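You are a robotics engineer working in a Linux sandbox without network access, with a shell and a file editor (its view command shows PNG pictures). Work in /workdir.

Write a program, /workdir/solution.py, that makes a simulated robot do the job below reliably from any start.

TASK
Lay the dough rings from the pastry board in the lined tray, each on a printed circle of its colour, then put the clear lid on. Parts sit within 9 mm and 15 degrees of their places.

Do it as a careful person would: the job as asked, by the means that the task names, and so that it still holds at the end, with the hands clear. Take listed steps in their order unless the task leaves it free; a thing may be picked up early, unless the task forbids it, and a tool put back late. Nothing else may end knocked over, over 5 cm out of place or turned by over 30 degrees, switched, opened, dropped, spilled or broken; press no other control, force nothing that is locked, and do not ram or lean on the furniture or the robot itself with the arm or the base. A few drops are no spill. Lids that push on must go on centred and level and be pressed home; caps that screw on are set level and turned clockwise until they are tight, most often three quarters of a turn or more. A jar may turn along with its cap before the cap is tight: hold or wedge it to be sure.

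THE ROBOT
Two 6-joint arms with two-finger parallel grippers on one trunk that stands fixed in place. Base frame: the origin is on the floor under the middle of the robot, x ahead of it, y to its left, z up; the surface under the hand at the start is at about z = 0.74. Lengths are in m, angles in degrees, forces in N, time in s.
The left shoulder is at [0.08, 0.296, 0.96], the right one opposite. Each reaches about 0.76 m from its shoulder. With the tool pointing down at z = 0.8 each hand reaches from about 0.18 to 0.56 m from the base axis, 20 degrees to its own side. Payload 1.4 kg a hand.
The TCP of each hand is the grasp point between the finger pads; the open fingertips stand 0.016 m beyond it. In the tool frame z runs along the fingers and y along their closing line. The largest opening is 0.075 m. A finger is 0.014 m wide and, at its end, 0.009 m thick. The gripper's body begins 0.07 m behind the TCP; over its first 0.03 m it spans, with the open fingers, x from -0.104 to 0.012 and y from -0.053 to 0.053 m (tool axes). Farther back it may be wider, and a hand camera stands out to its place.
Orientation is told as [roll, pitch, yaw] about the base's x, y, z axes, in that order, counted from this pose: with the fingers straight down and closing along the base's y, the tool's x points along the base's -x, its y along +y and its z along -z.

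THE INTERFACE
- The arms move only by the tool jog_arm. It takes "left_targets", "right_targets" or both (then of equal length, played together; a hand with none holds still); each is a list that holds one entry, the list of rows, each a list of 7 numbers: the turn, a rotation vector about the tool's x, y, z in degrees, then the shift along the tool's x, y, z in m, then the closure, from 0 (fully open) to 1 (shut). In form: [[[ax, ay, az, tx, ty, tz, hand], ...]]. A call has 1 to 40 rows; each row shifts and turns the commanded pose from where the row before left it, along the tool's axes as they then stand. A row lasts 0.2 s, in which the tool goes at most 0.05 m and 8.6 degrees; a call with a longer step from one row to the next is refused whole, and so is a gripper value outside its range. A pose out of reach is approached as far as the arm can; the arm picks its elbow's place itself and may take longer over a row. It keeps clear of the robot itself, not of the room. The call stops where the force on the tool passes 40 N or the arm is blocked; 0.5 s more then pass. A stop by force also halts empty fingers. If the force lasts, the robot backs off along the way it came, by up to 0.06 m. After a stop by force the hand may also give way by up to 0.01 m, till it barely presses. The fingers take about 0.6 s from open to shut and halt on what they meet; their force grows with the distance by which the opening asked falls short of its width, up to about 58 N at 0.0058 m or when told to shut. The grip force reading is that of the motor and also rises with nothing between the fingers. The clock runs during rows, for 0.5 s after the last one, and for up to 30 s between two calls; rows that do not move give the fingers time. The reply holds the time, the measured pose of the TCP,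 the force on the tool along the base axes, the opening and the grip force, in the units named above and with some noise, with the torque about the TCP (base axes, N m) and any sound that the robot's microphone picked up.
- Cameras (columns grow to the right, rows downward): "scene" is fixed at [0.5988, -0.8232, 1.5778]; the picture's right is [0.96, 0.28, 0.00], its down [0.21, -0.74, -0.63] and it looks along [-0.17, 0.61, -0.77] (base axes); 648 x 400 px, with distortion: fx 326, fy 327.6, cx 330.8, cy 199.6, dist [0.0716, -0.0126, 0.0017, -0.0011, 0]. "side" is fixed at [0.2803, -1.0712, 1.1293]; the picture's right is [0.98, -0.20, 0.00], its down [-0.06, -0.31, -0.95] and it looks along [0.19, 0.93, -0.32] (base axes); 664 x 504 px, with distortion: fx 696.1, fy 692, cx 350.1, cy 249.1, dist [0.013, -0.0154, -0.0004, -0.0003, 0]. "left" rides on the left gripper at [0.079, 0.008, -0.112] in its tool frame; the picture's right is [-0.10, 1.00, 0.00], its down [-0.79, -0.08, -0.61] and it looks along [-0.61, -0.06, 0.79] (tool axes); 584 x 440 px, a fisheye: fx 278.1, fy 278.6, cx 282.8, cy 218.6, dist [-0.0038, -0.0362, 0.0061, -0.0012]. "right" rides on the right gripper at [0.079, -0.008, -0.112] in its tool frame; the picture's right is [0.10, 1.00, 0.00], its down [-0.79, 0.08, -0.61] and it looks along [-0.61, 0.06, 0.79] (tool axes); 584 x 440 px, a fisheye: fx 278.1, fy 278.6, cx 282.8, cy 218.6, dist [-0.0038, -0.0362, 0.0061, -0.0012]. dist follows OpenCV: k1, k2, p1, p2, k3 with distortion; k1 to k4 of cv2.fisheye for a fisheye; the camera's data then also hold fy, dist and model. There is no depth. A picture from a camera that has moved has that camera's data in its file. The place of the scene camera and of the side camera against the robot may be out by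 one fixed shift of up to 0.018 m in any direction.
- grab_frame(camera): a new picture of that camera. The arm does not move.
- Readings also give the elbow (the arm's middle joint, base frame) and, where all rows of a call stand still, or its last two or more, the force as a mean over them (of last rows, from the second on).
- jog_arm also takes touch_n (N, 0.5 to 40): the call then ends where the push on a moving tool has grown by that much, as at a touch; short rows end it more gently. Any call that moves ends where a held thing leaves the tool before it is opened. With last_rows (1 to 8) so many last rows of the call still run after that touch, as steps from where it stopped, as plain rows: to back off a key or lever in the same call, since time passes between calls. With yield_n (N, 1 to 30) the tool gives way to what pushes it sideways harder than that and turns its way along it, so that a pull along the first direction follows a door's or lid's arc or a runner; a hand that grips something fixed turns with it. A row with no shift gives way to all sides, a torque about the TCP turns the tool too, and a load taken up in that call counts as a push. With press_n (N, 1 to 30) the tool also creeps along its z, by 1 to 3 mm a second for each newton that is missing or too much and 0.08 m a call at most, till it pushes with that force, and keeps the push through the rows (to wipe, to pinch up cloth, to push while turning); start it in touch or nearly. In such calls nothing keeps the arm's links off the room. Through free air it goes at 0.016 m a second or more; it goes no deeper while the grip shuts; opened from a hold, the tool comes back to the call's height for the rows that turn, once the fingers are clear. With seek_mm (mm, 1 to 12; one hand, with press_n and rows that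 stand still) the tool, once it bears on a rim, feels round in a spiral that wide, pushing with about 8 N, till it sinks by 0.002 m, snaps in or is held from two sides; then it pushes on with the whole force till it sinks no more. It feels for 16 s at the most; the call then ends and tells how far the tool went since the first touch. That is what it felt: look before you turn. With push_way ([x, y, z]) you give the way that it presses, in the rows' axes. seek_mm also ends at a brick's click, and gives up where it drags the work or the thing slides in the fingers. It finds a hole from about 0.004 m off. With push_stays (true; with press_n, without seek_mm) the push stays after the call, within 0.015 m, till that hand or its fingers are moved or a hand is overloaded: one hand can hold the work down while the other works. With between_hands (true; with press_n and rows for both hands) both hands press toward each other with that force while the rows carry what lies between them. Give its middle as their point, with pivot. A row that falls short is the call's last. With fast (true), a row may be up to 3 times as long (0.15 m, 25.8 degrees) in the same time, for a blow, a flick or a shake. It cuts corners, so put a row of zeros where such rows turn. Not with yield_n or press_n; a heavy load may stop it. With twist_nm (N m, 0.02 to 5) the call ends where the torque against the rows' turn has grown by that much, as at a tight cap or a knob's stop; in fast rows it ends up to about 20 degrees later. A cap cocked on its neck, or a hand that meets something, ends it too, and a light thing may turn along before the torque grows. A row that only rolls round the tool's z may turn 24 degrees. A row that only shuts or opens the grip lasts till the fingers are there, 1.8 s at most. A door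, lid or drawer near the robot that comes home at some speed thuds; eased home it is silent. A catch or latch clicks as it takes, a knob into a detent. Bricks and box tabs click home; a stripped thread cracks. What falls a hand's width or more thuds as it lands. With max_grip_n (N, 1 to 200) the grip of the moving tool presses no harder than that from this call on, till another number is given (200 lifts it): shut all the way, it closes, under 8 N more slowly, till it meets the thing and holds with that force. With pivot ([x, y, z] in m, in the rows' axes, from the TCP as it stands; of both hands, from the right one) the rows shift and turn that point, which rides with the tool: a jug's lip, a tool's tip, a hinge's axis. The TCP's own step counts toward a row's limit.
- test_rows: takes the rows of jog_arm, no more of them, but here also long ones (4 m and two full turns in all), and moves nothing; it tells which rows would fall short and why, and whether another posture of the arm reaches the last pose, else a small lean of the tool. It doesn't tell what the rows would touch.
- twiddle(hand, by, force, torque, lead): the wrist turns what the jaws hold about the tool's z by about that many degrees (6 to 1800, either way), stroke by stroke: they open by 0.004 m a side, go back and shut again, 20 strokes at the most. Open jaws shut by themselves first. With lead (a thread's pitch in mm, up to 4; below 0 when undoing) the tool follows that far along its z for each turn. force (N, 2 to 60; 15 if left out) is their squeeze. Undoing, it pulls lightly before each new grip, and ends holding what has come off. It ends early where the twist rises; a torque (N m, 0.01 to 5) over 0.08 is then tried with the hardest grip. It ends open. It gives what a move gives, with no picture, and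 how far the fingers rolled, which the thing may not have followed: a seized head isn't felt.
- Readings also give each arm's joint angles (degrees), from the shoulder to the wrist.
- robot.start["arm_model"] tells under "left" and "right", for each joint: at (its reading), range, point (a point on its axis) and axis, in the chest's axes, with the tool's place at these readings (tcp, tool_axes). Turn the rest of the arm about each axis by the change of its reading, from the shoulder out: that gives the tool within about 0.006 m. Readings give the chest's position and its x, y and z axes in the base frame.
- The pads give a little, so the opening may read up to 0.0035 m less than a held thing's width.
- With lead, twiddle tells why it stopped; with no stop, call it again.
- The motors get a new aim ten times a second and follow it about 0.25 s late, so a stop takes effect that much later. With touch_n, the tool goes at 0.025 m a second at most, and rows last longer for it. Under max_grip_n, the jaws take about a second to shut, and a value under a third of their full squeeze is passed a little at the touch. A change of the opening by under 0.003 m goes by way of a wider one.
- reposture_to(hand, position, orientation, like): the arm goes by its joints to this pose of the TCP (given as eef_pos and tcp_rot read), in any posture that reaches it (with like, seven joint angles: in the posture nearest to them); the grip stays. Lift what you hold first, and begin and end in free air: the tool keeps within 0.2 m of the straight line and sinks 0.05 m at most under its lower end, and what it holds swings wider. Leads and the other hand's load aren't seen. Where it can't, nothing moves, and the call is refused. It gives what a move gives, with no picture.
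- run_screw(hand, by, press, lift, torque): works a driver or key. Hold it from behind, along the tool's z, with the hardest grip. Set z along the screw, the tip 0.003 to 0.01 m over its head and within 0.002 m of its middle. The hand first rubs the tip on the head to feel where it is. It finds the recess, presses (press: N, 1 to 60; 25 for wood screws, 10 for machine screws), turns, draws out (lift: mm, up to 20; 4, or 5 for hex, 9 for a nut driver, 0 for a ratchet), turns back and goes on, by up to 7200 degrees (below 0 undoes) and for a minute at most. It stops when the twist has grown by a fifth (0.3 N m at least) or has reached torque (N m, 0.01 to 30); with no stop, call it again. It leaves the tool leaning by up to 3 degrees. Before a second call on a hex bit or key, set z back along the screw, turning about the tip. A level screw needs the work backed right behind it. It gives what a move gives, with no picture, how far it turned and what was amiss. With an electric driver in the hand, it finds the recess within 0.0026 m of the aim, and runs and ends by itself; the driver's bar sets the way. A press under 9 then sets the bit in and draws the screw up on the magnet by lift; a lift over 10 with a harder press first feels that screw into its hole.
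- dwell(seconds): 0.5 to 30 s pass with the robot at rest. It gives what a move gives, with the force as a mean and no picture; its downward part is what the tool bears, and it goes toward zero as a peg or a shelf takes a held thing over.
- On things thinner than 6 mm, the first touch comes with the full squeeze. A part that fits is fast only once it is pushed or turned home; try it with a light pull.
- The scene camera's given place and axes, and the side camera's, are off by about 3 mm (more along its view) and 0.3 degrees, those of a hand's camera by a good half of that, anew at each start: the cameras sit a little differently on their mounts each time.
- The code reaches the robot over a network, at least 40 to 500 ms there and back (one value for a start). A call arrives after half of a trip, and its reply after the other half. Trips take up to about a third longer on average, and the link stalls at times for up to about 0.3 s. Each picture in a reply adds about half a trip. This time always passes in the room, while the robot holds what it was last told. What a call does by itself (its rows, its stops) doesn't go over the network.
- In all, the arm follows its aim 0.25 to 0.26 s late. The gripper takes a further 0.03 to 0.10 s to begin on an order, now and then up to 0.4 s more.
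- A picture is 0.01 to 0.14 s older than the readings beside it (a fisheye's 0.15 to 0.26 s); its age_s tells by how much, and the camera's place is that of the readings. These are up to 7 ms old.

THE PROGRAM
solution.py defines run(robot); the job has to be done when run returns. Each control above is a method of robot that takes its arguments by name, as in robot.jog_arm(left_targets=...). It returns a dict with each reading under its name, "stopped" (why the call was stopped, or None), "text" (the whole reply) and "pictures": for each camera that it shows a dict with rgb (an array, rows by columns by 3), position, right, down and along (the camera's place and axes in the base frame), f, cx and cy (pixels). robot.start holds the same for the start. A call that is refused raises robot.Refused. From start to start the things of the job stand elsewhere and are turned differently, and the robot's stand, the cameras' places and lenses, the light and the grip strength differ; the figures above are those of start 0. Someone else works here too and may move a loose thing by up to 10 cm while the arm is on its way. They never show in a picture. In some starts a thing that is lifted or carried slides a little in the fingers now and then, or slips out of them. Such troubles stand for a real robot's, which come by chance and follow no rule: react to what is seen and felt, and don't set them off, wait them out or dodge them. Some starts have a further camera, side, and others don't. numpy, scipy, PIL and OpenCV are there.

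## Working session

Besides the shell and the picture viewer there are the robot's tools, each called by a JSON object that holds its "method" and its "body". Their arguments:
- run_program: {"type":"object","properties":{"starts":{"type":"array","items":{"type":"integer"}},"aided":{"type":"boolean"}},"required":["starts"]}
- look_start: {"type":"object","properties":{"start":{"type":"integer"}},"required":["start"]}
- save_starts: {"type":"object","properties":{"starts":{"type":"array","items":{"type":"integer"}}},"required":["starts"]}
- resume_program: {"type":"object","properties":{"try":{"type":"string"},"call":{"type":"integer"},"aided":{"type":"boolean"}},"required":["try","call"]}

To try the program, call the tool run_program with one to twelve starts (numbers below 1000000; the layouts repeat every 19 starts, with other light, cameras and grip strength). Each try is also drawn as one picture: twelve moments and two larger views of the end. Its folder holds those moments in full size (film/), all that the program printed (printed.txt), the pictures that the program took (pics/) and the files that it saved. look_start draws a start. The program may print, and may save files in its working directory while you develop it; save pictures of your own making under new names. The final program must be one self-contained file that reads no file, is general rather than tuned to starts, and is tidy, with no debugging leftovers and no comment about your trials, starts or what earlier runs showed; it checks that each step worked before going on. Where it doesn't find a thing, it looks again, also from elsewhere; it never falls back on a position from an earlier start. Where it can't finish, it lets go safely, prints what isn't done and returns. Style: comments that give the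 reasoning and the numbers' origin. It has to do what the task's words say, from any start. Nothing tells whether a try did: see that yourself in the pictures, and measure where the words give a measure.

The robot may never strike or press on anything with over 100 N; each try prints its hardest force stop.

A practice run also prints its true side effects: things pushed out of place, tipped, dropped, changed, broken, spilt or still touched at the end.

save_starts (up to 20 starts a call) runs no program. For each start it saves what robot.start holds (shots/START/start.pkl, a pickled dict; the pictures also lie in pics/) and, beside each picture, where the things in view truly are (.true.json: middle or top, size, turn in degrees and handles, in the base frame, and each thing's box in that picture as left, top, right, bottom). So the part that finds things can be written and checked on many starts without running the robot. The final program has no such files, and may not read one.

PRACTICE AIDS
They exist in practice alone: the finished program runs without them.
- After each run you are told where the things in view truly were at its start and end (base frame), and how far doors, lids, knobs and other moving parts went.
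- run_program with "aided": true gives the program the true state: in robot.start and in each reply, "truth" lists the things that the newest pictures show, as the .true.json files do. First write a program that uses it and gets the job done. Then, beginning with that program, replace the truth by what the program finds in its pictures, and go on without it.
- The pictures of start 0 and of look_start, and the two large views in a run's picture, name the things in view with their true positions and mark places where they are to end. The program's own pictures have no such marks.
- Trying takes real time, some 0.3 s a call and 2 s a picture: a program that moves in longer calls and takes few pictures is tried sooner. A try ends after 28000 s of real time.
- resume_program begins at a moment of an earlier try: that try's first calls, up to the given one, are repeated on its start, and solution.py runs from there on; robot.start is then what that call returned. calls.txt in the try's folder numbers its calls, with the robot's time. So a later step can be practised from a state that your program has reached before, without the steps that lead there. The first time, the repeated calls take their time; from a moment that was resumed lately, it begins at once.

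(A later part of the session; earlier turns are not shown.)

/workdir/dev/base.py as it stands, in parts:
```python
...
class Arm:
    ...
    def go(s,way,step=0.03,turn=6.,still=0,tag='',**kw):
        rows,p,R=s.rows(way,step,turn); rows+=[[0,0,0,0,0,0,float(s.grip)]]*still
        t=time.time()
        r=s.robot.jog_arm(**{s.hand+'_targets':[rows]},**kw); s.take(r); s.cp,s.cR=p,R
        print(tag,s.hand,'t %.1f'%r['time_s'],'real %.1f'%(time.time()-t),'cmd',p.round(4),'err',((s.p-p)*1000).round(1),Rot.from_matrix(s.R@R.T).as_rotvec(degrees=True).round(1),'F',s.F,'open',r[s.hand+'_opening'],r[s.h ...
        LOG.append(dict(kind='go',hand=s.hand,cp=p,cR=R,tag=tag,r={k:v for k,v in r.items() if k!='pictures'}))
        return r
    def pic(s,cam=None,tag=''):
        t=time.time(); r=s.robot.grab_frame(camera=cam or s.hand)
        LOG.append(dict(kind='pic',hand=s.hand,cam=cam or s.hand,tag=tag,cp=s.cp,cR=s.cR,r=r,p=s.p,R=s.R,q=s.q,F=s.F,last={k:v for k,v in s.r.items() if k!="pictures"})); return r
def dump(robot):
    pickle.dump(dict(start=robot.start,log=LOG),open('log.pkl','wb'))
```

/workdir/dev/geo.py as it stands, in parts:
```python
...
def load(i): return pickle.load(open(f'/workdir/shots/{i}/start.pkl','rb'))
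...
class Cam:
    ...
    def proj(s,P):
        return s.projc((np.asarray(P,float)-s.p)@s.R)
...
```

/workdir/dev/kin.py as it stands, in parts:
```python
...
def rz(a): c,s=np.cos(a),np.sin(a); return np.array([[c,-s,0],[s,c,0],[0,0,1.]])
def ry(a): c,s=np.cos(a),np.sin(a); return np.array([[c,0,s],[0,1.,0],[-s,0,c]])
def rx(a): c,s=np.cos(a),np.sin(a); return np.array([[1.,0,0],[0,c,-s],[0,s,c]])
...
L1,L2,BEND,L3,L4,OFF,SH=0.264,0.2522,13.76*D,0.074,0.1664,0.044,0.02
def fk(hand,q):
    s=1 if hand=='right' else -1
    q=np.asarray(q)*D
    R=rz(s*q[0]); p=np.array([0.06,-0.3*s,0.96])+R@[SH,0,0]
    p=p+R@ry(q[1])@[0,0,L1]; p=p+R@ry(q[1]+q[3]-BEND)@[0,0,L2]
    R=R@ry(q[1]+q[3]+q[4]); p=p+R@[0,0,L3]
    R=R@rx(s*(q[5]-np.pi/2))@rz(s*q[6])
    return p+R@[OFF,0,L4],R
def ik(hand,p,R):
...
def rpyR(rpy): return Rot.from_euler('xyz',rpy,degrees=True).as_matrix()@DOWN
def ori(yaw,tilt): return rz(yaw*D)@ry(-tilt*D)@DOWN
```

```bash
cd /workdir; cat > dev/an2.py <<'E'
import sys; sys.path.insert(0,'/workdir/dev')
from det0 import *
np.set_printoptions(precision=2,suppress=True,linewidth=220)
J=[0,1,3,4,5,6]
def chain(hand,q):
    s=1 if hand=='right' else -1; q=np.asarray(q)*D
    R=rz(s*q[0]); o=np.array([0.06,-0.3*s,0.96]); p1=o+R@[SH,0,0]; ay=R[:,1]
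    p2=p1+R@ry(q[1])@[0,0,L1]; p3=p2+R@ry(q[1]+q[3]-BEND)@[0,0,L2]
    R=R@ry(q[1]+q[3]+q[4]); p4=p3+R@[0,0,L3]; ax=s*R[:,0]
    R=R@rx(s*(q[5]-np.pi/2))@rz(s*q[6])
    return np.array([o,p1,p2,p3,p4,p4]),np.array([[0,0,s],ay,ay,ay,ax,s*R[:,2]]),R
def torque(hand,q):
    P,Ax,R=chain(hand,q)
    ms=[(1.3,(P[1]+P[2])/2,1),(1.0,(P[2]+P[3])/2,2),(.45,(P[3]+P[4])/2,3),(.35,P[4]+R[:,2]*.02,4),(.65,P[4]+R@[.005,0,.08],5)]
    return np.array([sum(np.cross(c-P[j],[0,0,-9.81*m])@Ax[j] for m,c,k in ms if k>=j) for j in range(6)])
def prep(run,hand):
    out,th=pickle.load(open(f'/workdir/dev/{run}.pkl','rb')); O=[o for o in out if o['hand']==hand and len(o['F'])>=2]
    for o in O:
        o['q']=ik(hand,o['p'],o['R'])[0]; o['e']=(ik(hand,o['cp'],o['cR'])[0]-o['q'])[J]; o['tau']=torque(hand,o['q']); o['fk']=fk(hand,o['q'])
    return O,th
def pose(hand,o,dq,mt):
    q=o['q'].copy(); q[J]+=dq; p,R=fk(hand,q); p0,R0=o['fk']
    return p+R@(R0.T@(o['c0'][0]-p0)+mt[:3]*.001),R@Rot.from_rotvec(mt[3:]*D).as_matrix()@R0.T@o['c0'][1]
def fit(run,hand,feats,free=None,verbose=True):
    O,th=prep(run,hand); nf=len(feats); n=len(O)
    tr=np.array([t for t in th if 'tray' in t['name']][0]['centre'])
    def res(x,parts=False):
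        W=x[:6*nf].reshape(nf,6); mt=x[6*nf:6*nf+6]; T=x[6*nf+6:6*nf+12]; r=[]; base=x[6*nf+12:6*nf+15]
        for i,o in enumerate(O):
            dq=sum(W[k]*f(o) for k,f in enumerate(feats))
            if free is not None: dq=dq+x[6*nf+15+6*i:][:6]*free
            c=o['cam']; c.p,c.R=pose(hand,o,dq,mt); c.p=c.p+base*.001
            P=np.array([f[1] if f[0][0]=='r' else f[1]+T[:3]*.001+np.cross([0,0,T[3]*D],f[1]-tr)+[(f[0][1]-2)*T[4]*.001,(f[0][2]-1)*T[5]*.001,0] for f in o['F']])
            r.append((c.proj(P)-[f[2] for f in o['F']]).ravel())
        r=np.concatenate(r)
        if parts: return r
        return np.r_[r/.5,x[:6*nf]/2,mt[:3]/1.5,mt[3:]/.3,T/1,base/.5,x[6*nf+15:]]
    x=np.zeros(6*nf+15+(6*n if free is not None else 0))
    for it in range(5):
        r=res(x); Jm=np.array([(res(x+d*.01)-r)/.01 for d in np.eye(len(x))]).T if it<2 else Jm
        w=np.ones(len(r)); m=len(res(x,True)); w[:m]=1/np.sqrt(1+(r[:m]/(6 if it>0 else 100))**2)
        x=x-np.linalg.lstsq(Jm*w[:,None],r*w,rcond=None)[0]
    r=res(x,True)
    if verbose:
        print(run,hand,'rms',r.std().round(2),'mad',(np.median(abs(r))*1.48).round(2)); print(x[:6*nf].reshape(nf,6),'mount',x[6*nf:6*nf+6],'tray',x[6*nf+6:6*nf+15])
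    return x,O
one=lambda o:1; tau=lambda o:o['tau']; sg=lambda o:np.clip(o['e']/.2,-1,1); st=lambda o:np.tanh(o['tau']/.05)
if __name__=='__main__':
  for run in ('005_start0','005_start3'):
    for hand in ('right','left'):
        fit(run,hand,[one]); fit(run,hand,[one,tau]); fit(run,hand,[one,tau,sg]); fit(run,hand,[one,tau,sg,st])
E
time python3 dev/an2.py
```

```text
005_start0 right rms 0.95 mad 0.93
[[-0.37  0.19  0.74  1.18 -0.56  1.27]] mount [ 3.35  0.74 -1.83  0.24 -0.47 -0.06] tray [ 0.5  -1.45 -4.12 -0.27  0.02  0.73 11.27 -3.32 -0.84]
005_start0 right rms 0.94 mad 0.88
[[-0.34 -0.74  0.74  1.1  -0.52  1.27]
 [-0.    0.04  0.07  0.34  0.39  0.05]] mount [ 3.47  0.54  1.4   0.24 -0.45 -0.04] tray [ 0.31 -1.03 -3.86 -0.28 -0.1   0.56 11.67 -2.54  0.07]
005_start0 right rms 0.71 mad 0.55
[[-0.16 -0.68  0.26  1.61 -0.35  1.4 ]
 [ 0.    0.04  0.1   0.35  1.62  0.24]
 [-0.16 -0.06 -0.   -0.03 -0.08 -0.04]] mount [ 2.42 -0.03  2.35  0.13 -0.68 -0.01] tray [ 0.06 -0.87 -3.25 -0.26 -0.29  0.34 10.8  -2.89 -0.56]
005_start0 right rms 0.7 mad 0.55
[[-0.14 -0.32  0.11  1.43 -0.34  1.4 ]
 [-0.    0.04  0.11  0.29  1.45  0.11]
 [-0.16 -0.06 -0.   -0.03 -0.08 -0.03]
 [ 0.   -0.32  0.11  0.18  0.01  2.29]] mount [ 2.38 -0.11  2.2   0.12 -0.68  0.  ] tray [ 0.06 -0.86 -3.24 -0.26 -0.29  0.34 10.79 -2.84 -0.54]
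005_start0 left rms 0.95 mad 0.9
[[-0.   -0.1   0.82 -2.51 -0.66 -0.26]] mount [ 1.46 -0.89 -2.44 -0.16 -0.24 -0.02] tray [-0.51 -1.27  1.53  0.07 -0.6   0.65 -2.94  1.69 -0.5 ]
005_start0 left rms 0.92 mad 0.84
[[ 0.02 -1.64  1.88 -2.38 -0.61 -0.27]
 [ 0.    0.07 -0.13  0.7   2.16  0.02]] mount [ 0.82 -0.68  1.84 -0.15 -0.2  -0.03] tray [-0.79 -0.79  2.04  0.06 -0.68  0.57 -2.6   1.2  -0.33]
005_start0 left rms 0.74 mad 0.62
[[ 0.04 -2.34  2.13 -1.94 -0.58 -0.2 ]
 [-0.    0.1  -0.16  0.83  2.86 -0.01]
 [-0.1   0.   -0.03 -0.07 -0.15 -0.13]] mount [ 0.69 -0.33  3.81 -0.17 -0.38 -0.01] tray [-1.01 -0.87  2.16 -0.08 -0.66  0.82 -1.85  0.64 -1.01]
005_start0 left rms 0.73 mad 0.63
[[ 0.01 -1.17  1.17 -2.11 -0.61 -0.21]
 [ 0.    0.1  -0.2   0.85  3.94 -0.01]
 [-0.11  0.   -0.04 -0.07 -0.15 -0.14]
 [-0.   -1.17  1.17  0.12 -0.15 -0.14]] mount [ 0.69 -0.41  3.96 -0.19 -0.29  0.  ] tray [-0.92 -0.85  2.13 -0.07 -0.63  0.82 -2.01  0.67 -0.85]
005_start3 right rms 1.22 mad 1.03
[[0.04 0.61 0.69 3.   0.95 1.81]] mount [ 2.65  2.11 -2.73  0.24 -0.46 -0.12] tray [ 0.7  -1.86 -2.5  -0.12 -0.05  0.6  18.39 -4.23 -2.14]
005_start3 right rms 1.22 mad 1.01
[[ 0.01  0.7   0.47  3.23  0.92  1.82]
 [-0.   -0.01 -0.03  0.67  2.12  0.82]] mount [ 3.53  1.9   2.47  0.25 -0.67 -0.13] tray [ 0.86 -1.84 -2.96 -0.14 -0.03  0.67 17.86 -3.97  1.08]
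005_start3 right rms 0.96 mad 0.62
[[ 0.15 -0.17  0.94  3.43  0.96  1.84]
 [ 0.    0.04 -0.09  0.68  1.44  0.14]
 [-0.17 -0.11 -0.02 -0.05 -0.1  -0.1 ]] mount [ 2.24  0.95  4.1   0.2  -0.49 -0.11] tray [ 0.94 -1.57 -2.58 -0.1  -0.17  0.53 18.1  -3.68  0.3 ]
005_start3 right rms 0.94 mad 0.56
[[ 0.2  -0.07  0.42  3.49  1.02  1.9 ]
 [-0.    0.04 -0.07  0.64 -1.79  0.06]
 [-0.17 -0.11 -0.02 -0.05 -0.09 -0.08]
 [ 0.   -0.07  0.42 -0.01  0.27  1.23]] mount [ 2.28  0.66  3.85  0.16 -0.54 -0.11] tray [ 0.78 -1.52 -2.27 -0.11 -0.23  0.47 18.3  -3.57  0.22]
005_start3 left rms 0.94 mad 0.86
[[ 0.61 -0.05  1.01 -1.65  1.78  0.16]] mount [ 3.81  0.32 -4.09 -0.1  -0.33 -0.04] tray [ 0.15  0.32  0.51 -0.02 -0.67  0.46  0.85 -2.66 -0.09]
005_start3 left rms 0.94 mad 0.83
[[ 0.62 -0.67  1.39 -1.66  1.76  0.18]
 [-0.    0.03 -0.04  0.32  0.31  0.19]] mount [ 3.67  0.36 -2.09 -0.15 -0.27 -0.04] tray [ 0.01  0.63  0.77 -0.01 -0.74  0.42  0.95 -2.78  0.19]
005_start3 left rms 0.64 mad 0.57
[[ 0.57 -1.23  1.47 -1.31  1.78  0.16]
 [-0.    0.06 -0.08  0.35  1.06 -0.01]
 [-0.16 -0.08 -0.05 -0.09 -0.11 -0.14]] mount [ 3.09  0.1  -0.5  -0.02 -0.38  0.  ] tray [ 0.49  0.03  0.51  0.1  -0.39  0.59  0.4  -2.41 -0.39]
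005_start3 left rms 0.64 mad 0.56
[[ 0.58 -0.62  0.69 -1.42  1.78  0.17]
 [ 0.    0.06 -0.06  0.3  -0.34  0.  ]
 [-0.16 -0.08 -0.05 -0.09 -0.11 -0.14]
 [ 0.   -0.62  0.69  0.13  0.13  0.03]] mount [ 2.95  0.13 -0.46 -0.04 -0.39 -0.  ] tray [ 0.55  0.03  0.45  0.09 -0.38  0.57  0.29 -2.38 -0.37]
real	0m22.192s
user	0m27.315s
sys	0m0.112s
```

```bash
cd /workdir; sed -i 's#T/1,base/.5#T/1,base/20#' dev/an2.py; cat > dev/an3.py <<'E'
from an2 import *
for run in ('005_start0','005_start3'):
    for hand in ('right','left'):
        fit(run,hand,[one,sg]); fit(run,hand,[one,tau,sg]); x,O=fit(run,hand,[one,tau,sg],free=np.array([.1,.1,.1,.1,.1,.1]))
        print('free std',(x[33:].reshape(-1,6)*.1).std(0))
E
cd dev; time python3 an3.py
```

```text
005_start0 right rms 0.69 mad 0.6
[[ 0.07  0.29  0.24  1.8  -0.41  1.4 ]
 [-0.16 -0.05 -0.   -0.02 -0.08 -0.04]] mount [ 2.89  0.21 -1.81  0.11 -0.68 -0.  ] tray [ 1.47 -0.93 -3.61 -0.03 -0.21  0.45 12.71 -5.13 -2.97]
005_start0 right rms 0.67 mad 0.57
[[ 0.05 -1.36  0.71  1.74 -0.41  1.37]
 [ 0.    0.08  0.06  0.23  1.13  0.21]
 [-0.16 -0.06 -0.01 -0.03 -0.08 -0.04]] mount [ 2.11  0.34  0.81  0.16 -0.63  0.02] tray [ 1.09 -0.3  -3.16 -0.04 -0.38  0.21 13.6  -3.82 -3.81]
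005_start0 right rms 0.29 mad 0.15
[[-0.13 -1.26  0.16  1.99  0.14  1.19]
 [ 0.    0.08  0.05  0.59  0.18  0.01]
 [-0.15 -0.08 -0.02 -0.04 -0.09 -0.07]] mount [ 0.4  -1.31  0.88 -0.12 -0.6   0.14] tray [-0.16  0.32 -0.99 -0.24 -0.51 -0.12  8.15  0.54 -5.56]
free std [0.06 0.08 0.06 0.03 0.12 0.07]
005_start0 left rms 0.79 mad 0.69
[[ 0.02 -0.44  0.63 -1.92 -0.68 -0.23]
 [-0.09  0.03 -0.02 -0.09 -0.12 -0.14]] mount [ 1.14 -0.66 -1.92 -0.21 -0.37 -0.02] tray [-0.87 -1.48  1.7  -0.08 -0.53  0.94 -2.96  1.69 -3.  ]
005_start0 left rms 0.73 mad 0.63
[[ 0.01 -2.51  2.21 -1.62 -0.61 -0.25]
 [ 0.    0.11 -0.23  0.6   1.88  0.01]
 [-0.1   0.   -0.03 -0.08 -0.15 -0.14]] mount [-0.29 -0.26  0.15 -0.17 -0.25 -0.03] tray [-1.13 -0.86  2.45 -0.08 -0.65  0.89 -2.21  0.59 -6.33]
005_start0 left rms 0.5 mad 0.37
[[-0.16 -1.92  1.94 -1.79 -0.31 -0.48]
 [-0.    0.1  -0.27  0.7   0.12  0.04]
 [-0.13 -0.01 -0.02 -0.07 -0.11 -0.14]] mount [-0.03  0.99 -0.11 -0.04 -0.15 -0.08] tray [-0.46 -1.19  0.25 -0.26 -0.35  0.41 -5.55 -2.17 -5.45]
free std [0.08 0.07 0.05 0.03 0.06 0.07]
005_start3 right rms 0.89 mad 0.6
[[ 0.57  0.65  0.49  3.47  0.9   1.85]
 [-0.16 -0.1  -0.02 -0.05 -0.11 -0.08]] mount [ 3.01  1.56  0.34  0.21 -0.68 -0.09] tray [ 2.96 -0.84 -2.34  0.32 -0.2   0.44 22.42 -6.64 -0.45]
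005_start3 right rms 0.88 mad 0.58
[[ 0.57 -1.13  1.38  3.49  0.89  1.87]
 [ 0.    0.09 -0.07  0.66  1.27 -0.03]
 [-0.17 -0.1  -0.02 -0.05 -0.11 -0.08]] mount [ 2.75  1.44  5.03  0.26 -0.61 -0.08] tray [ 2.5  -0.31 -2.06  0.3  -0.34  0.22 23.27 -5.42 -0.51]
005_start3 right rms 0.33 mad 0.16
[[ 0.32 -1.06  0.69  3.81  1.51  1.69]
 [ 0.    0.08 -0.03  0.54  0.78  0.07]
 [-0.16 -0.12 -0.03 -0.06 -0.1  -0.12]] mount [ 1.23  0.13  2.79 -0.1  -0.55  0.02] tray [ 1.54 -0.08 -0.75  0.09 -0.22  0.16 18.12 -0.91 -4.74]
free std [0.06 0.09 0.07 0.04 0.11 0.08]
005_start3 left rms 0.65 mad 0.57
[[ 0.56 -0.01  0.48 -1.07  1.91  0.07]
 [-0.17 -0.06 -0.04 -0.08 -0.11 -0.13]] mount [ 3.95  1.08 -2.95  0.13 -0.49 -0.09] tray [ 0.73 -0.29  0.3   0.09 -0.35  0.62 -0.16 -3.44 -1.24]
005_start3 left rms 0.63 mad 0.55
[[ 0.55 -1.64  1.62 -1.03  1.9   0.07]
 [-0.    0.08 -0.12  0.25  0.7  -0.01]
 [-0.16 -0.07 -0.05 -0.09 -0.12 -0.14]] mount [ 2.71  1.03 -2.1   0.1  -0.35 -0.09] tray [ 0.55  0.19  0.67  0.1  -0.44  0.57  0.58 -3.82 -3.93]
005_start3 left rms 0.45 mad 0.28
[[ 0.58 -1.08  1.16 -0.67  1.76  0.11]
 [-0.    0.05 -0.17  0.5   0.6   0.01]
 [-0.16 -0.08 -0.07 -0.11 -0.08 -0.13]] mount [ 1.62  0.88 -2.05 -0.03 -0.34 -0.07] tray [ 0.59 -0.53  0.18 -0.04 -0.3   0.5  -1.71 -2.65 -5.77]
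free std [0.05 0.04 0.03 0.03 0.08 0.07]
real	1m3.375s
user	1m7.468s
sys	0m0.198s
```

```bash
cd /workdir/dev; cat > an4.py <<'E'
from an2 import *
def fit2(run,hand,pri,extra=()):
    O,th=prep(run,hand); O=[o for o in O if len(o['F'])>=3]
    tr=np.array([t for t in th if 'tray' in t['name']][0]['centre']); qm=np.mean([o['q'][J] for o in O],0)
    names=dict(off=[3]*6,sag=[.1,.1,.15,.5,.5,.1],back=[.2]*6,mp=[1.5]*3,mr=[.3]*3,T=[.5,.5,1,.4,.5,.5],base=[.01]*3,baser=[.001]*3,gain=[.0001]*6,link=[.01]*4,s2=[.001]*6,c2=[.001]*6,ring=[.4]*45,lat=[.001]*4)
    for k,v in pri.items(): names[k]=[v]*len(names[k])
    sig=np.concatenate(list(names.values())); idx={};i=0
    for k,v in names.items(): idx[k]=slice(i,i+len(v)); i+=len(v)
    s=1 if hand=='right' else -1
    def res(x):
        g={k:(x*sig)[v] for k,v in idx.items()}; r=[]; T=g['T']; RP=g['ring'].reshape(15,3)*.001
        for o in O:
            qj=o['q'][J]; dq=g['off']+g['sag']*o['tau']+g['back']*sg(o)+g['gain']*(qj-qm)+g['s2']*np.sin(2*qj*D)+g['c2']*np.cos(2*qj*D)
            c=o['cam']; c.p,c.R=pose(hand,o,dq,np.r_[g['mp'],g['mr']]); P,Ax,R=chain(hand,o['q'])
            for k in range(4): d=P[k+1]-P[k]; c.p=c.p+d/np.linalg.norm(d)*g['link'][k]*.001
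            B=Rot.from_rotvec(g['baser']*D).as_matrix(); c.p=P[0]+B@(c.p-P[0])+g['base']*.001; c.R=B@c.R
            P=np.array([f[1]+RP[f[0][1]-1] if f[0][0]=='r' else f[1]+T[:3]*.001+np.cross([0,0,T[3]*D],f[1]-tr)+[(f[0][1]-2)*T[4]*.001,(f[0][2]-1)*T[5]*.001,0] for f in o['F']])
            r.append((c.proj(P)-[f[2] for f in o['F']]).ravel())
        return np.concatenate(r)
    x=np.zeros(len(sig))
    for it in range(8):
        r=res(x)
        if it in (0,2): Jm=np.array([(res(x+d*.01)-r)/.01 for d in np.eye(len(x))]).T
        w=1/np.sqrt(1+(r/(1.5 if it>1 else 100))**2)/.5
        x=x-np.linalg.lstsq(np.r_[Jm*w[:,None],np.eye(len(x))],np.r_[r*w,x],rcond=None)[0]
    r=res(x); print(run,hand,pri,'mad %.3f'%(np.median(abs(r))*1.48),' '.join(f'{k}={(x*sig)[idx[k]]}' for k in ['off','T','mp']+list(pri)))
for run in ('005_start3','005_start0'):
  for pri in ({},{'base':20},{'mp':20},{'link':10},{'gain':.03},{'base':20,'mp':20},{'base':20,'baser':1},{'base':20,'gain':.03},{'base':20,'s2':.5,'c2':.5}):
    fit2(run,'right',pri)
E
time python3 an4.py
```

```text
005_start3 right {} mad 0.733 off=[-1.34  3.07 -0.31  3.07  0.88  1.79] T=[-6.48 -6.35 -4.62 -1.55  0.64  1.52] mp=[ 1.24  1.5  -3.09]
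005_start3 right {'base': 20} mad 0.487 off=[ 0.43 -0.66  1.13  3.56  0.95  1.85] T=[ 2.07 -0.87 -2.44  0.17 -0.32  0.33] mp=[2.31 0.91 3.23] base=[21.79 -4.83 -1.69]
005_start3 right {'mp': 20} mad 0.732 off=[-1.35  3.19 -0.37  3.05  0.88  1.66] T=[-6.48 -6.34 -4.58 -1.55  0.64  1.52] mp=[ 1.24  1.83 -3.6 ] mp=[ 1.24  1.83 -3.6 ]
005_start3 right {'link': 10} mad 0.622 off=[-1.22 -0.46  0.95  3.52  1.03  1.77] T=[-4.8  -6.09 -5.93 -1.47  0.98  1.91] mp=[3.64 0.25 0.67] link=[0.61 5.22 5.94 4.71]
005_start3 right {'gain': 0.03} mad 0.678 off=[-0.89  2.15 -3.    4.07  1.02  1.74] T=[-5.04 -2.41 -4.56 -1.04 -0.1   0.79] mp=[0.54 0.51 1.32] gain=[-0.02 -0.01  0.01 -0.   -0.01 -0.01]
005_start3 right {'base': 20, 'mp': 20} mad 0.490 off=[ 0.43 -0.68  1.15  3.56  0.93  1.76] T=[ 2.06 -0.86 -2.44  0.17 -0.31  0.32] mp=[2.65 1.19 4.65] base=[21.81 -4.82 -0.46] mp=[2.65 1.19 4.65]
005_start3 right {'base': 20, 'baser': 1} mad 0.424 off=[0.25 1.31 0.32 3.34 0.97 1.83] T=[ 1.47 -0.45 -0.95  0.06 -0.17  0.3 ] mp=[1.22 0.84 2.84] base=[16.42 -3.52 -1.16] baser=[ 0.06 -1.17  0.03]
005_start3 right {'base': 20, 'gain': 0.03} mad 0.465 off=[0.38 0.88 0.92 3.94 0.9  1.82] T=[ 1.58 -0.14 -2.05  0.16 -0.58  0.05] mp=[1.55 1.17 3.49] base=[23.26 -3.53 -5.35] gain=[ 0.    0.02 -0.01 -0.02 -0.01 -0.  ]
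005_start3 right {'base': 20, 's2': 0.5, 'c2': 0.5} mad 0.433 off=[ 0.51 -0.95  1.43  4.03  2.85  1.95] T=[ 1.89 -0.58 -2.15  0.17 -0.45  0.19] mp=[1.35 0.61 2.09] base=[22.15 -4.54 -6.37] s2=[ 0.   -0.2   0.09  0.18  0.32 -0.11] c2=[ 0.03 -0.08 -0.    0.21  1.81 -0.02]
005_start0 right {} mad 0.547 off=[-1.07  1.26 -0.52  1.33 -0.31  1.42] T=[-5.44 -3.09 -3.96 -1.21 -0.05  0.76] mp=[ 1.58 -0.22 -2.14]
005_start0 right {'base': 20} mad 0.476 off=[ 0.01 -0.88  0.57  1.64 -0.39  1.36] T=[ 0.98 -1.02 -3.09 -0.08 -0.4   0.3 ] mp=[ 1.55  0.05 -0.38] base=[12.61 -4.33 -3.16]
005_start0 right {'mp': 20} mad 0.549 off=[-1.07  1.33 -0.56  1.32 -0.31  1.43] T=[-5.43 -3.09 -3.95 -1.21 -0.05  0.77] mp=[ 1.59 -0.25 -2.39] mp=[ 1.59 -0.25 -2.39]
005_start0 right {'link': 10} mad 0.490 off=[-1.07  0.12 -0.68  1.65 -0.32  1.33] T=[-4.49 -3.21 -4.94 -1.17  0.23  1.  ] mp=[ 2.01 -0.82 -3.28] link=[-4.18  3.6   3.45  6.96]
005_start0 right {'gain': 0.03} mad 0.550 off=[-0.84  0.54 -0.94  1.14 -0.34  1.28] T=[-3.85 -0.64 -4.16 -0.88 -0.38  0.36] mp=[ 0.88 -0.71 -1.14] gain=[-0.01 -0.01  0.    0.01 -0.01 -0.01]
005_start0 right {'base': 20, 'mp': 20} mad 0.479 off=[ 0.   -0.86  0.56  1.64 -0.4   1.35] T=[ 0.98 -1.03 -3.1  -0.08 -0.4   0.3 ] mp=[ 1.59  0.08 -0.39] base=[12.61 -4.34 -3.14] mp=[ 1.59  0.08 -0.39]
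005_start0 right {'base': 20, 'baser': 1} mad 0.394 off=[-0.21  0.84  0.03  1.34 -0.37  1.29] T=[-0.09 -0.3  -1.   -0.28 -0.29  0.2 ] mp=[-0.4  -0.23 -0.37] base=[ 5.92 -1.71 -3.53] baser=[ 0.01 -1.55 -0.02]
005_start0 right {'base': 20, 'gain': 0.03} mad 0.469 off=[ 0.    0.69  0.63  0.9  -0.45  1.35] T=[ 0.85 -0.65 -2.9  -0.06 -0.52  0.16] mp=[ 1.34  0.26 -0.22] base=[11.69 -4.7   0.23] gain=[-0.    0.01 -0.    0.   -0.01 -0.  ]
005_start0 right {'base': 20, 's2': 0.5, 'c2': 0.5} mad 0.401 off=[0.33 2.75 0.44 0.94 0.26 1.54] T=[ 1.04 -0.83 -2.6  -0.05 -0.52  0.14] mp=[ 1.81  0.38 -0.78] base=[11.51 -5.26  0.24] s2=[-0.38  0.33  0.04  0.02  0.37 -0.16] c2=[-0.08 -0.88 -0.19 -0.35  0.64 -0.2 ]
real	3m7.771s
user	3m17.301s
sys	0m0.230s
```

```bash
cd /workdir; cat > dev/e2.py <<'E'
def run(robot):
    np.set_printoptions(suppress=True,linewidth=200)
    R_,L_=Arm(robot,'right'),Arm(robot,'left')
    def jm(a,q,n=1,still=1,tag=''):
        q0=ik(a.hand,a.cp,a.cR)[0]
        a.go([fk(a.hand,q0+(q-q0)*(i+1)/n) for i in range(n)],still=still,tag=tag)
    try:
        for p,Q in (([0.42,-0.2,0.86],ori(0,0)),([0.66,-0.2,0.86],ori(10,35))):
            R_.go([(p,Q)],still=1); q=ik('right',R_.cp,R_.cR)[0]; m=np.array([1,1,0,-1,1,1,1.])
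            for d,n in [(-2,2),(-1,1),(1,1),(.5,1),(.5,1),(.5,1),(.5,1),(.25,1),(.25,1),(.25,1),(1,1),(1,4),(2,1),(-3,3),(-.5,1),(-.25,1),(-2,8),(0,1),(3,1),(3,6),(-6,2)]:
                q=q+m*d; jm(R_,q,n,tag=f'j {d} {n}')
            robot.dwell(seconds=2); R_.go([(R_.cp,R_.cR)],tag='after dwell')
        R_.go([([0.4,-0.3,0.96],ori(0,0))])
        L_.go([([0.56,0.12,0.82],ori(-15,15))],still=1); L_.pic()
        L_.go([([0.56,0.12,0.78],ori(-15,15))],still=1,step=.01); L_.pic()
        r=L_.go([([0.56,0.12,0.73],ori(-15,15))],step=.004,touch_n=4,tag='touch'); print(r['text']); L_.pic(); L_.pic('side')
        r=robot.jog_arm(left_targets=[[[0,0,0,0,0,0,0]]*3]); print(r['text'])
        r=robot.jog_arm(left_targets=[[[0,0,0,0,0,-.02,0]]*3]); print(r['text'])
        r=robot.jog_arm(left_targets=[[[0,0,0,0,0,0,.3]]]); print(r['text'])
        r=robot.jog_arm(left_targets=[[[0,0,0,0,0,0,.6]]]); print(r['time_s'],r['left_opening']); L_.pic()
        r=robot.jog_arm(left_targets=[[[0,0,0,0,0,0,1]]],max_grip_n=8); print(r['time_s'],r['left_opening'],r['left_grip_force']); L_.pic()
    finally: dump(robot)
E
cat dev/kin.py dev/base.py dev/e2.py > solution.py
```

```text
(no output)
```

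{"method": "run_program", "body": {"starts": [0]}}

```text
start 0: the program ran to its end; ended at 87 s after 63 calls; force stops 0; side effects: none; picture: runs/006_start0/film.png
truly, at the start (base frame, m): lined tray middle [0.454, -0.203, 0.761], turned -90.0 degrees; plain dough ring middle [0.267, 0.255, 0.757], turned -88.0 degrees; plain dough ring middle [0.417, -0.009, 0.757], turned 1.0 degrees; plain dough ring middle [0.344, 0.304, 0.748], turned 10.0 degrees; plain dough ring middle [0.287, 0.079, 0.757], turned -136.0 degrees; plain dough ring middle [0.636, -0.022, 0.748], turned 149.0 degrees; cocoa dough ring middle [0.358, 0.223, 0.757], turned -2.0 degrees; cocoa dough ring middle [0.502, -0.013, 0.757], turned -143.0 degrees; cocoa dough ring middle [0.288, 0.151, 0.757], turned 157.0 degrees; cocoa dough ring middle [0.359, 0.078, 0.757], turned 132.0 degrees; cocoa dough ring middle [0.436, 0.176, 0.757], turned -47.0 degrees; pandan dough ring middle [0.287, 0.007, 0.757], turned -69.0 degrees; pandan dough ring middle [0.478, 0.31, 0.748], turned -128.0 degrees; pandan dough ring middle [0.688, 0.164, 0.748], turned 67.0 degrees; pandan dough ring middle [0.666, 0.252, 0.748], turned 47.0 degrees; pandan dough ring middle [0.431, 0.079, 0.757], turned 40.0 degrees
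truly, at the end (base frame, m): lined tray middle [0.454, -0.203, 0.761], turned -90.0 degrees; plain dough ring middle [0.267, 0.255, 0.757], turned -88.0 degrees; plain dough ring middle [0.417, -0.009, 0.757], turned 1.0 degrees; plain dough ring middle [0.344, 0.304, 0.748], turned 10.0 degrees; plain dough ring middle [0.287, 0.079, 0.757], turned -136.0 degrees; plain dough ring middle [0.636, -0.022, 0.748], turned 149.0 degrees; cocoa dough ring middle [0.358, 0.223, 0.757], turned -2.0 degrees; cocoa dough ring middle [0.501, -0.013, 0.757], turned -143.0 degrees; cocoa dough ring middle [0.287, 0.151, 0.757], turned 157.0 degrees; cocoa dough ring middle [0.359, 0.079, 0.757], turned 132.0 degrees; cocoa dough ring middle [0.435, 0.176, 0.757], turned -47.0 degrees; pandan dough ring middle [0.286, 0.007, 0.757], turned -69.0 degrees; pandan dough ring middle [0.478, 0.31, 0.748], turned -128.0 degrees; pandan dough ring middle [0.688, 0.164, 0.748], turned 67.0 degrees; pandan dough ring middle [0.666, 0.252, 0.748], turned 47.0 degrees; pandan dough ring middle [0.431, 0.079, 0.757], turned 40.0 degrees
e force on the tool changed by as much as was asked; the commanded pose now lies on the row's line, as far along as the tool got
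time_s: 79.9
left_eef_pos: [0.567, 0.1183, 0.7562]
left_tcp_rot: [-0.7, -16.4, -14.1]
left_force: [1.5, -0.6, 0.7]
left_mean force: [1.16, -0.43, 0.49]
left_moment: [0.04, 0.03, -0.03]
left_opening: 0.075
left_grip_force: 0.0
left_joint angles: [19.6, 69.1, 0.0, 47.3, 47.2, 90.9, 5.3]
left_elbow: [0.3103, 0.21, 1.0533]
right_eef_pos: [0.4059, -0.2957, 0.9558]
right_tcp_rot: [0.4, -0.1, 0.2]
right_force: [0.7, -0.1, -0.2]
right_mean force: [-0.08, 0.13, -0.12]
right_moment: [-0.02, -0.01, 0.0]
right_opening: 0.0748
right_grip_force: 0.1
right_joint angles: [0.5, 26.4, 0.0, 77.5, 76.0, 89.6, 0.3]
right_elbow: [0.197, -0.297, 1.1979]
left joints allow a turn about the tool's z of: [120.0, -110.0]
chest position: [-0.0, 0.0, 0.9599]
chest axes: [[1.0, 0.0, 0.0], [0.0, 1.0, 0.0], [0.0, 0.0, 1.0]]
time_s: 81.2
left_eef_pos: [0.5567, 0.1218, 0.8064]
left_tcp_rot: [-0.7, -17.2, -14.1]
left_force: [9.9, -2.9, 0.3]
left_moment: [-0.06, -0.04, -0.04]
left_opening: 0.075
left_grip_force: 0.0
left_joint angles: [19.6, 60.4, 0.0, 52.8, 49.6, 90.9, 5.2]
left_elbow: [0.294, 0.2153, 1.0898]
right_eef_pos: [0.4059, -0.2957, 0.9558]
right_tcp_rot: [0.4, -0.1, 0.2]
right_force: [-0.4, -0.2, 0.4]
right_moment: [-0.01, 0.0, -0.01]
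right_opening: 0.0748
right_grip_force: 0.1
right_joint angles: [0.5, 26.4, 0.0, 77.5, 76.0, 89.6, 0.3]
right_elbow: [0.197, -0.297, 1.1979]
left joints allow a turn about the tool's z of: [120.0, -110.0]
chest position: [-0.0, 0.0, 0.9599]
chest axes: [[1.0, 0.0, 0.0], [0.0, 1.0, 0.0], [0.0, 0.0, 1.0]]
time_s: 82.3
left_eef_pos: [0.5501, 0.1243, 0.8019]
left_tcp_rot: [-0.6, -15.8, -14.1]
left_force: [5.8, -1.8, -1.3]
left_mean force: [7.75, -2.81, -0.93]
left_moment: [-0.02, -0.02, -0.02]
left_opening: 0.0528
left_grip_force: 0.0
left_joint angles: [19.6, 60.4, 0.0, 53.8, 50.1, 90.9, 5.2]
left_elbow: [0.2968, 0.2153, 1.0911]
right_eef_pos: [0.4059, -0.2957, 0.9559]
right_tcp_rot: [0.4, -0.1, 0.2]
right_force: [-0.8, -0.7, -0.2]
right_mean force: [-0.14, 0.32, 0.09]
right_moment: [0.02, -0.02, 0.03]
right_opening: 0.0748
right_grip_force: 0.1
right_joint angles: [0.5, 26.4, 0.0, 77.5, 76.0, 89.6, 0.3]
right_elbow: [0.197, -0.297, 1.1979]
left joints allow a turn about the tool's z of: [120.0, -110.0]
chest position: [-0.0, 0.0, 0.9599]
chest axes: [[1.0, 0.0, 0.0], [0.0, 1.0, 0.0], [0.0, 0.0, 1.0]]
83.4 0.0301
86.3 0.0 25.0
```

```bash
cd /workdir; grep -v "^right_\|^left_\|^chest\|^left joints" runs/006_start0/printed.txt | tail -18 | cut -c1-330; cd dev; python3 - <<'E'
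from an2 import *
L=pickle.load(open('../runs/006_start0/log.pkl','rb')); prev=None
for l in L['log']:
    if l['kind']=='go' and l['hand']=='right':
        h='right';qc=ik(h,l['cp'],l['cR'])[0]; q=ik(h,np.array(l['r'][h+'_eef_pos']),rpyR(l['r'][h+'_tcp_rot']))[0]
        print('%-12s'%l['tag'],((q-qc)[J]*[1,1,-1,1,1,1]).round(2),l['r']['right_force'])
ims=[l['r']['pictures'][l['cam']]['rgb'][:440,:584] for l in L['log'] if l['kind']=='pic']
cv2.imwrite('../view/a.png',np.vstack([np.hstack(ims[:3]),np.hstack(ims[3:])])[...,::-1])
E
```

```text
j -0.25 1 right t 54.0 real 1.0 cmd [ 0.6568 -0.192   0.8542] err [ -5.5   1.6 -20.8] [-0.7  2.2 -0.3] F [ 9.7  2.5 -0.7] open 0.0748 0.0 None []
j -2 8 right t 56.5 real 1.7 cmd [ 0.663  -0.2081  0.8659] err [ -5.1   1.6 -20.4] [-0.5  2.5 -0.6] F [ 8.8  2.  -1.2] open 0.0748 0.1 None []
j 0 1 right t 57.6 real 0.8 cmd [ 0.663  -0.2081  0.8659] err [ -5.1   1.6 -20.3] [-0.5  2.5 -0.6] F [ 9.   2.3 -0.7] open 0.0748 0.1 None []
j 3 1 right t 59.0 real 1.5 cmd [ 0.6533 -0.184   0.8484] err [2.4 1.  6.8] [ 0.4 -0.9  0.6] F [-8.5 -1.6 -1.3] open 0.0748 0.1 None []
j 3 6 right t 61.1 real 1.3 cmd [ 0.6419 -0.1609  0.8314] err [ 3.3 -2.3  9.7] [ 0.2 -1.2  0.3] F [-10.3  -2.3  -0.6] open 0.0748 0.1 None []
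j -6 2 right t 62.8 real 1.1 cmd [ 0.663  -0.2081  0.8659] err [ -4.3  -0.9 -18.9] [-0.5  2.3 -0.6] F [12.1  1.8 -0.2] open 0.0748 0.1 None []
after dwell right t 66.3 real 0.6 cmd [ 0.663  -0.2081  0.8659] err [ -3.3  -0.8 -18.3] [-0.4  2.  -0.4] F [11.8  2.5  0.6] open 0.0748 0.0 None []
 right t 69.1 real 1.8 cmd [ 0.4  -0.3   0.96] err [ 8.3  3.9 -4. ] [ 0.4 -0.6  0.1] F [5.6 0.2 2.2] open 0.0748 0.0 None []
 left t 72.3 real 2.5 cmd [0.56 0.12 0.82] err [ 1.2 -0.2  6.9] [-0.8 -0.4  0.9] F [-9.2  4.3 -1.1] open 0.075 0.1 None []
 left t 74.3 real 1.1 cmd [0.56 0.12 0.78] err [ 4.  -1.1 15.1] [-0.9 -0.8  0.7] F [-2.1  0.9  1.7] open 0.075 0.1 None []
touch left t 78.0 real 2.2 cmd [0.56 0.12 0.73] err [ 7.  -1.7 26.2] [-1.  -1.2  0.7] F [ 1.4 -0.5  0.8] open 0.0749 0.0 stopped in row 13 (left hand): the force on the tool changed by as much as was asked; the commanded pose now lies on the row's line, as far along as the tool got []
time_s: 78.0
stopped in row 13 (left hand): the force on the tool changed by as much as was asked; the commanded pose now lies on the row's line, as far along as the tool got
time_s: 79.9
time_s: 81.2
time_s: 82.3
83.4 0.0301
86.3 0.0 25.0
             [ 0.26 -0.93 -0.92  0.41  0.31  0.66] [-6.5, -0.4, 0.5]
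j -2 2       [0.41 1.07 0.78 0.6  0.71 0.71] [5.0, 1.3, -0.1]
j -1 1       [0.31 1.54 0.47 0.41 0.45 0.32] [7.6, 2.2, -1.2]
j 1 1        [-0.31  0.46 -0.69 -0.66 -0.45 -0.6 ] [0.9, -0.4, -0.4]
j 0.5 1      [-0.36 -0.01 -1.17 -0.69 -0.43 -0.35] [-2.6, -2.1, -1.5]
j 0.5 1      [-0.36 -0.44 -1.19 -0.66 -0.34 -0.46] [-4.7, -1.2, -0.3]
j 0.5 1      [-0.38 -0.92 -0.73 -0.31 -0.3  -0.68] [-6.2, -2.6, -0.1]
j 0.5 1      [-0.49 -1.23 -1.02 -0.47 -0.66 -0.39] [-7.1, -2.9, -0.6]
j 0.25 1     [-0.42 -1.14 -0.85 -0.29 -0.37 -0.42] [-7.1, -1.9, 0.0]
j 0.25 1     [-0.64 -1.38 -1.08 -0.54 -0.62 -0.54] [-5.8, -3.4, 0.2]
j 0.25 1     [-0.4  -1.24 -1.07 -0.57 -0.34 -0.4 ] [-6.5, -3.0, -0.6]
j 1 1        [-0.22 -1.38 -1.3  -0.64 -0.27 -0.41] [-7.3, -2.7, -0.1]
j 1 4        [-0.53 -1.55 -1.52 -0.91 -0.46 -0.42] [-6.3, -1.4, -0.5]
j 2 1        [-0.21 -1.13 -0.94 -0.67 -0.55 -0.57] [-5.4, -2.9, 0.3]
j -3 3       [0.31 1.63 0.69 0.58 0.53 0.61] [5.8, 3.1, -0.5]
j -0.5 1     [0.38 1.57 0.55 0.3  0.53 0.28] [5.1, 2.4, -1.2]
j -0.25 1    [0.43 1.71 0.71 0.57 0.78 0.53] [5.8, 1.5, -1.1]
j -2 8       [0.42 1.48 0.31 0.13 0.52 0.52] [6.2, 2.8, -0.4]
j 0 1        [0.41 1.46 0.26 0.09 0.52 0.51] [5.6, 3.0, -0.7]
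j 3 1        [-0.4  -1.43 -1.21 -0.88 -0.59 -0.59] [-5.3, -1.3, -0.3]
j 3 6        [-0.43 -1.28 -0.94 -0.56 -0.55 -0.69] [-5.9, -1.8, -0.1]
j -6 2       [0.01 1.61 0.77 0.52 0.81 0.61] [5.4, 1.3, -1.0]
after dwell  [0.01 1.57 0.72 0.47 0.62 0.51] [4.4, 2.3, -1.0]
             [ 0.41 -1.38 -0.68  0.4   0.45  0.5 ] [-4.8, 0.3, 0.2]
j -2 2       [0.23 0.56 0.68 1.06 0.77 0.33] [5.0, 0.6, 1.2]
j -1 1       [0.28 1.61 0.92 0.79 0.69 0.59] [11.4, 2.4, 0.1]
j 1 1        [-0.33  0.58 -0.55 -0.65 -0.26 -0.34] [0.1, -1.1, -1.6]
j 0.5 1      [-0.41  0.   -0.88 -0.73 -0.48 -0.35] [-2.8, -0.6, -1.4]
j 0.5 1      [-0.21 -0.41  0.06 -0.1  -0.19 -0.44] [-8.2, -2.2, -1.5]
j 0.5 1      [-0.25 -1.03 -0.33 -0.49 -0.16 -0.49] [-10.9, -2.8, -1.4]
j 0.5 1      [-0.28 -1.48 -0.76 -0.98 -0.22 -0.54] [-7.8, -0.8, -0.2]
j 0.25 1     [-0.28 -1.7  -0.97 -1.22 -0.26 -0.5 ] [0.1, -0.7, 2.1]
j 0.25 1     [-0.34 -1.23 -0.42 -0.8  -0.18 -0.45] [-6.0, -1.5, 0.7]
j 0.25 1     [-0.32 -1.4  -0.58 -1.03 -0.32 -0.56] [-0.5, -0.7, 2.0]
j 1 1        [-0.29 -1.39 -0.97 -0.82 -0.48 -0.63] [-7.8, -1.8, -0.7]
j 1 4        [-0.45 -1.49 -0.76 -0.89 -0.69 -0.6 ] [-6.6, -2.3, 0.5]
j 2 1        [ 0.02 -1.26 -0.82 -0.73 -0.48 -0.79] [-9.5, -2.0, -0.3]
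j -3 3       [0.22 1.73 1.37 1.54 0.87 0.51] [6.5, 1.9, -0.9]
j -0.5 1     [ 0.41  1.86 -0.11  0.21  0.76  0.48] [-0.8, 1.2, -3.2]
j -0.25 1    [0.38 2.1  0.22 0.43 0.61 0.41] [9.7, 2.5, -0.7]
j -2 8       [0.34 2.36 0.93 1.07 0.62 0.69] [8.8, 2.0, -1.2]
j 0 1        [0.34 2.36 0.95 1.09 0.62 0.69] [9.0, 2.3, -0.7]
j 3 1        [-0.06 -0.67 -0.12 -0.44 -0.51 -0.39] [-8.5, -1.6, -1.3]
j 3 6        [-0.32 -1.34 -0.85 -0.79 -0.27 -0.59] [-10.3, -2.3, -0.6]
j -6 2       [0.07 2.18 0.84 0.97 0.46 0.47] [12.1, 1.8, -0.2]
after dwell  [0.04 2.1  0.71 0.62 0.33 0.28] [11.8, 2.5, 0.6]
             [ 0.41  1.39  1.22 -0.78 -0.4   0.31] [5.6, 0.2, 2.2]
```

View /workdir/view/a.png

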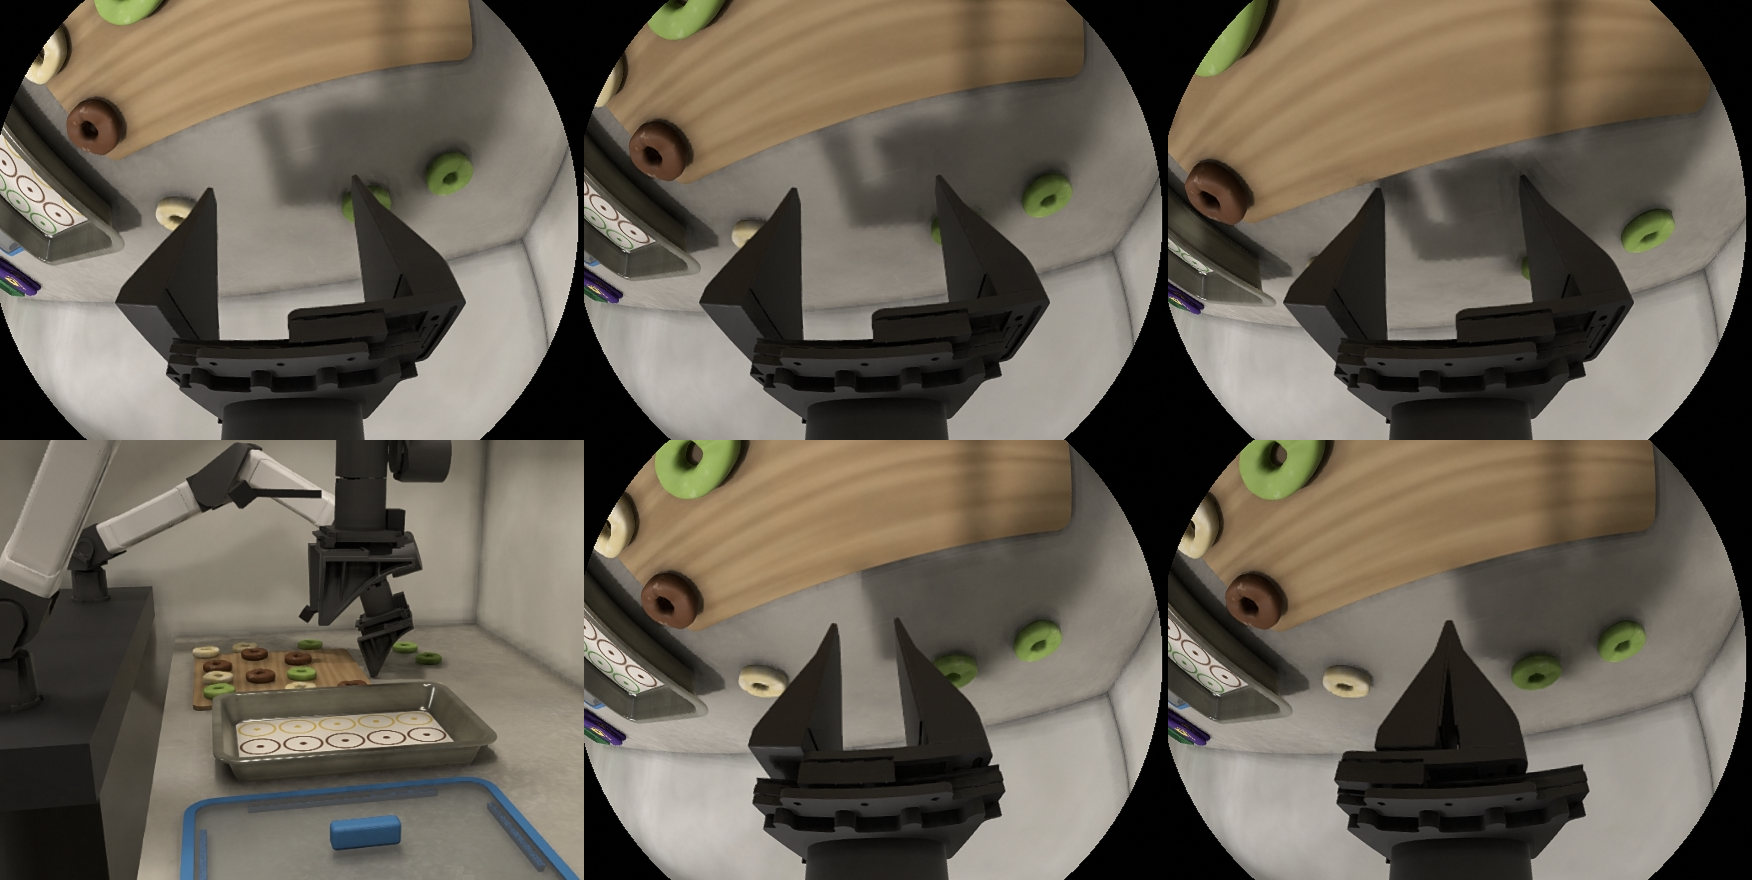

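```bash
cd /workdir; cat > dev/e3.py <<'E'
def run(robot):
    np.set_printoptions(suppress=True,linewidth=200)
    R_,L_=Arm(robot,'right'),Arm(robot,'left')
    try:
        R_.go([([0.35,-0.3,1.0],ori(0,0))])
        R_.go([([0.31,-0.68,0.99],ori(-11,0))],still=2); R_.pic('side'); R_.pic()
        R_.grip=1; R_.go([(R_.cp,R_.cR)],still=2); R_.pic('side'); R_.pic()
        R_.go([([0.35,-0.70,0.99],ori(-101,0))],still=2); R_.pic('side')
        R_.grip=0.3; R_.go([(R_.cp,R_.cR)],still=2); R_.pic('side'); R_.pic()
        R_.grip=0; R_.go([(R_.cp,R_.cR)],still=2); R_.pic('side')
        R_.go([([0.4,-0.3,0.96],ori(0,0))])
        L_.go([([0.3,0.3,0.96],ori(0,0))]);L_.go([([0.32,0.3,0.82],ori(0,0))])
        for y in (0.3,0.12):
          for yaw,tilt in ((0,0),(0,-15),(0,-30),(60,0),(90,0),(-60,0),(-90,0),(0,20)):
            for x in (0.16,0.18,.2,.22,.24,.26):
                rows,_,_=L_.rows([([0.32,y,0.82],ori(yaw,tilt)),([x,y,0.82],ori(yaw,tilt)),([x,y,0.755],ori(yaw,tilt))],step=1,turn=200)
                r=robot.test_rows(left_targets=[rows]); print(y,yaw,tilt,x,r['text'][:170])
                if 'short' not in r['text'] or 'none' in r['text']: break
        print(robot.reposture_to(hand='left',position=[0.3,0.3,0.96],orientation=[0,0,0])['text'])
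    finally: dump(robot)
E
cat dev/kin.py dev/base.py dev/e3.py > solution.py
```

```text
(no output)
```

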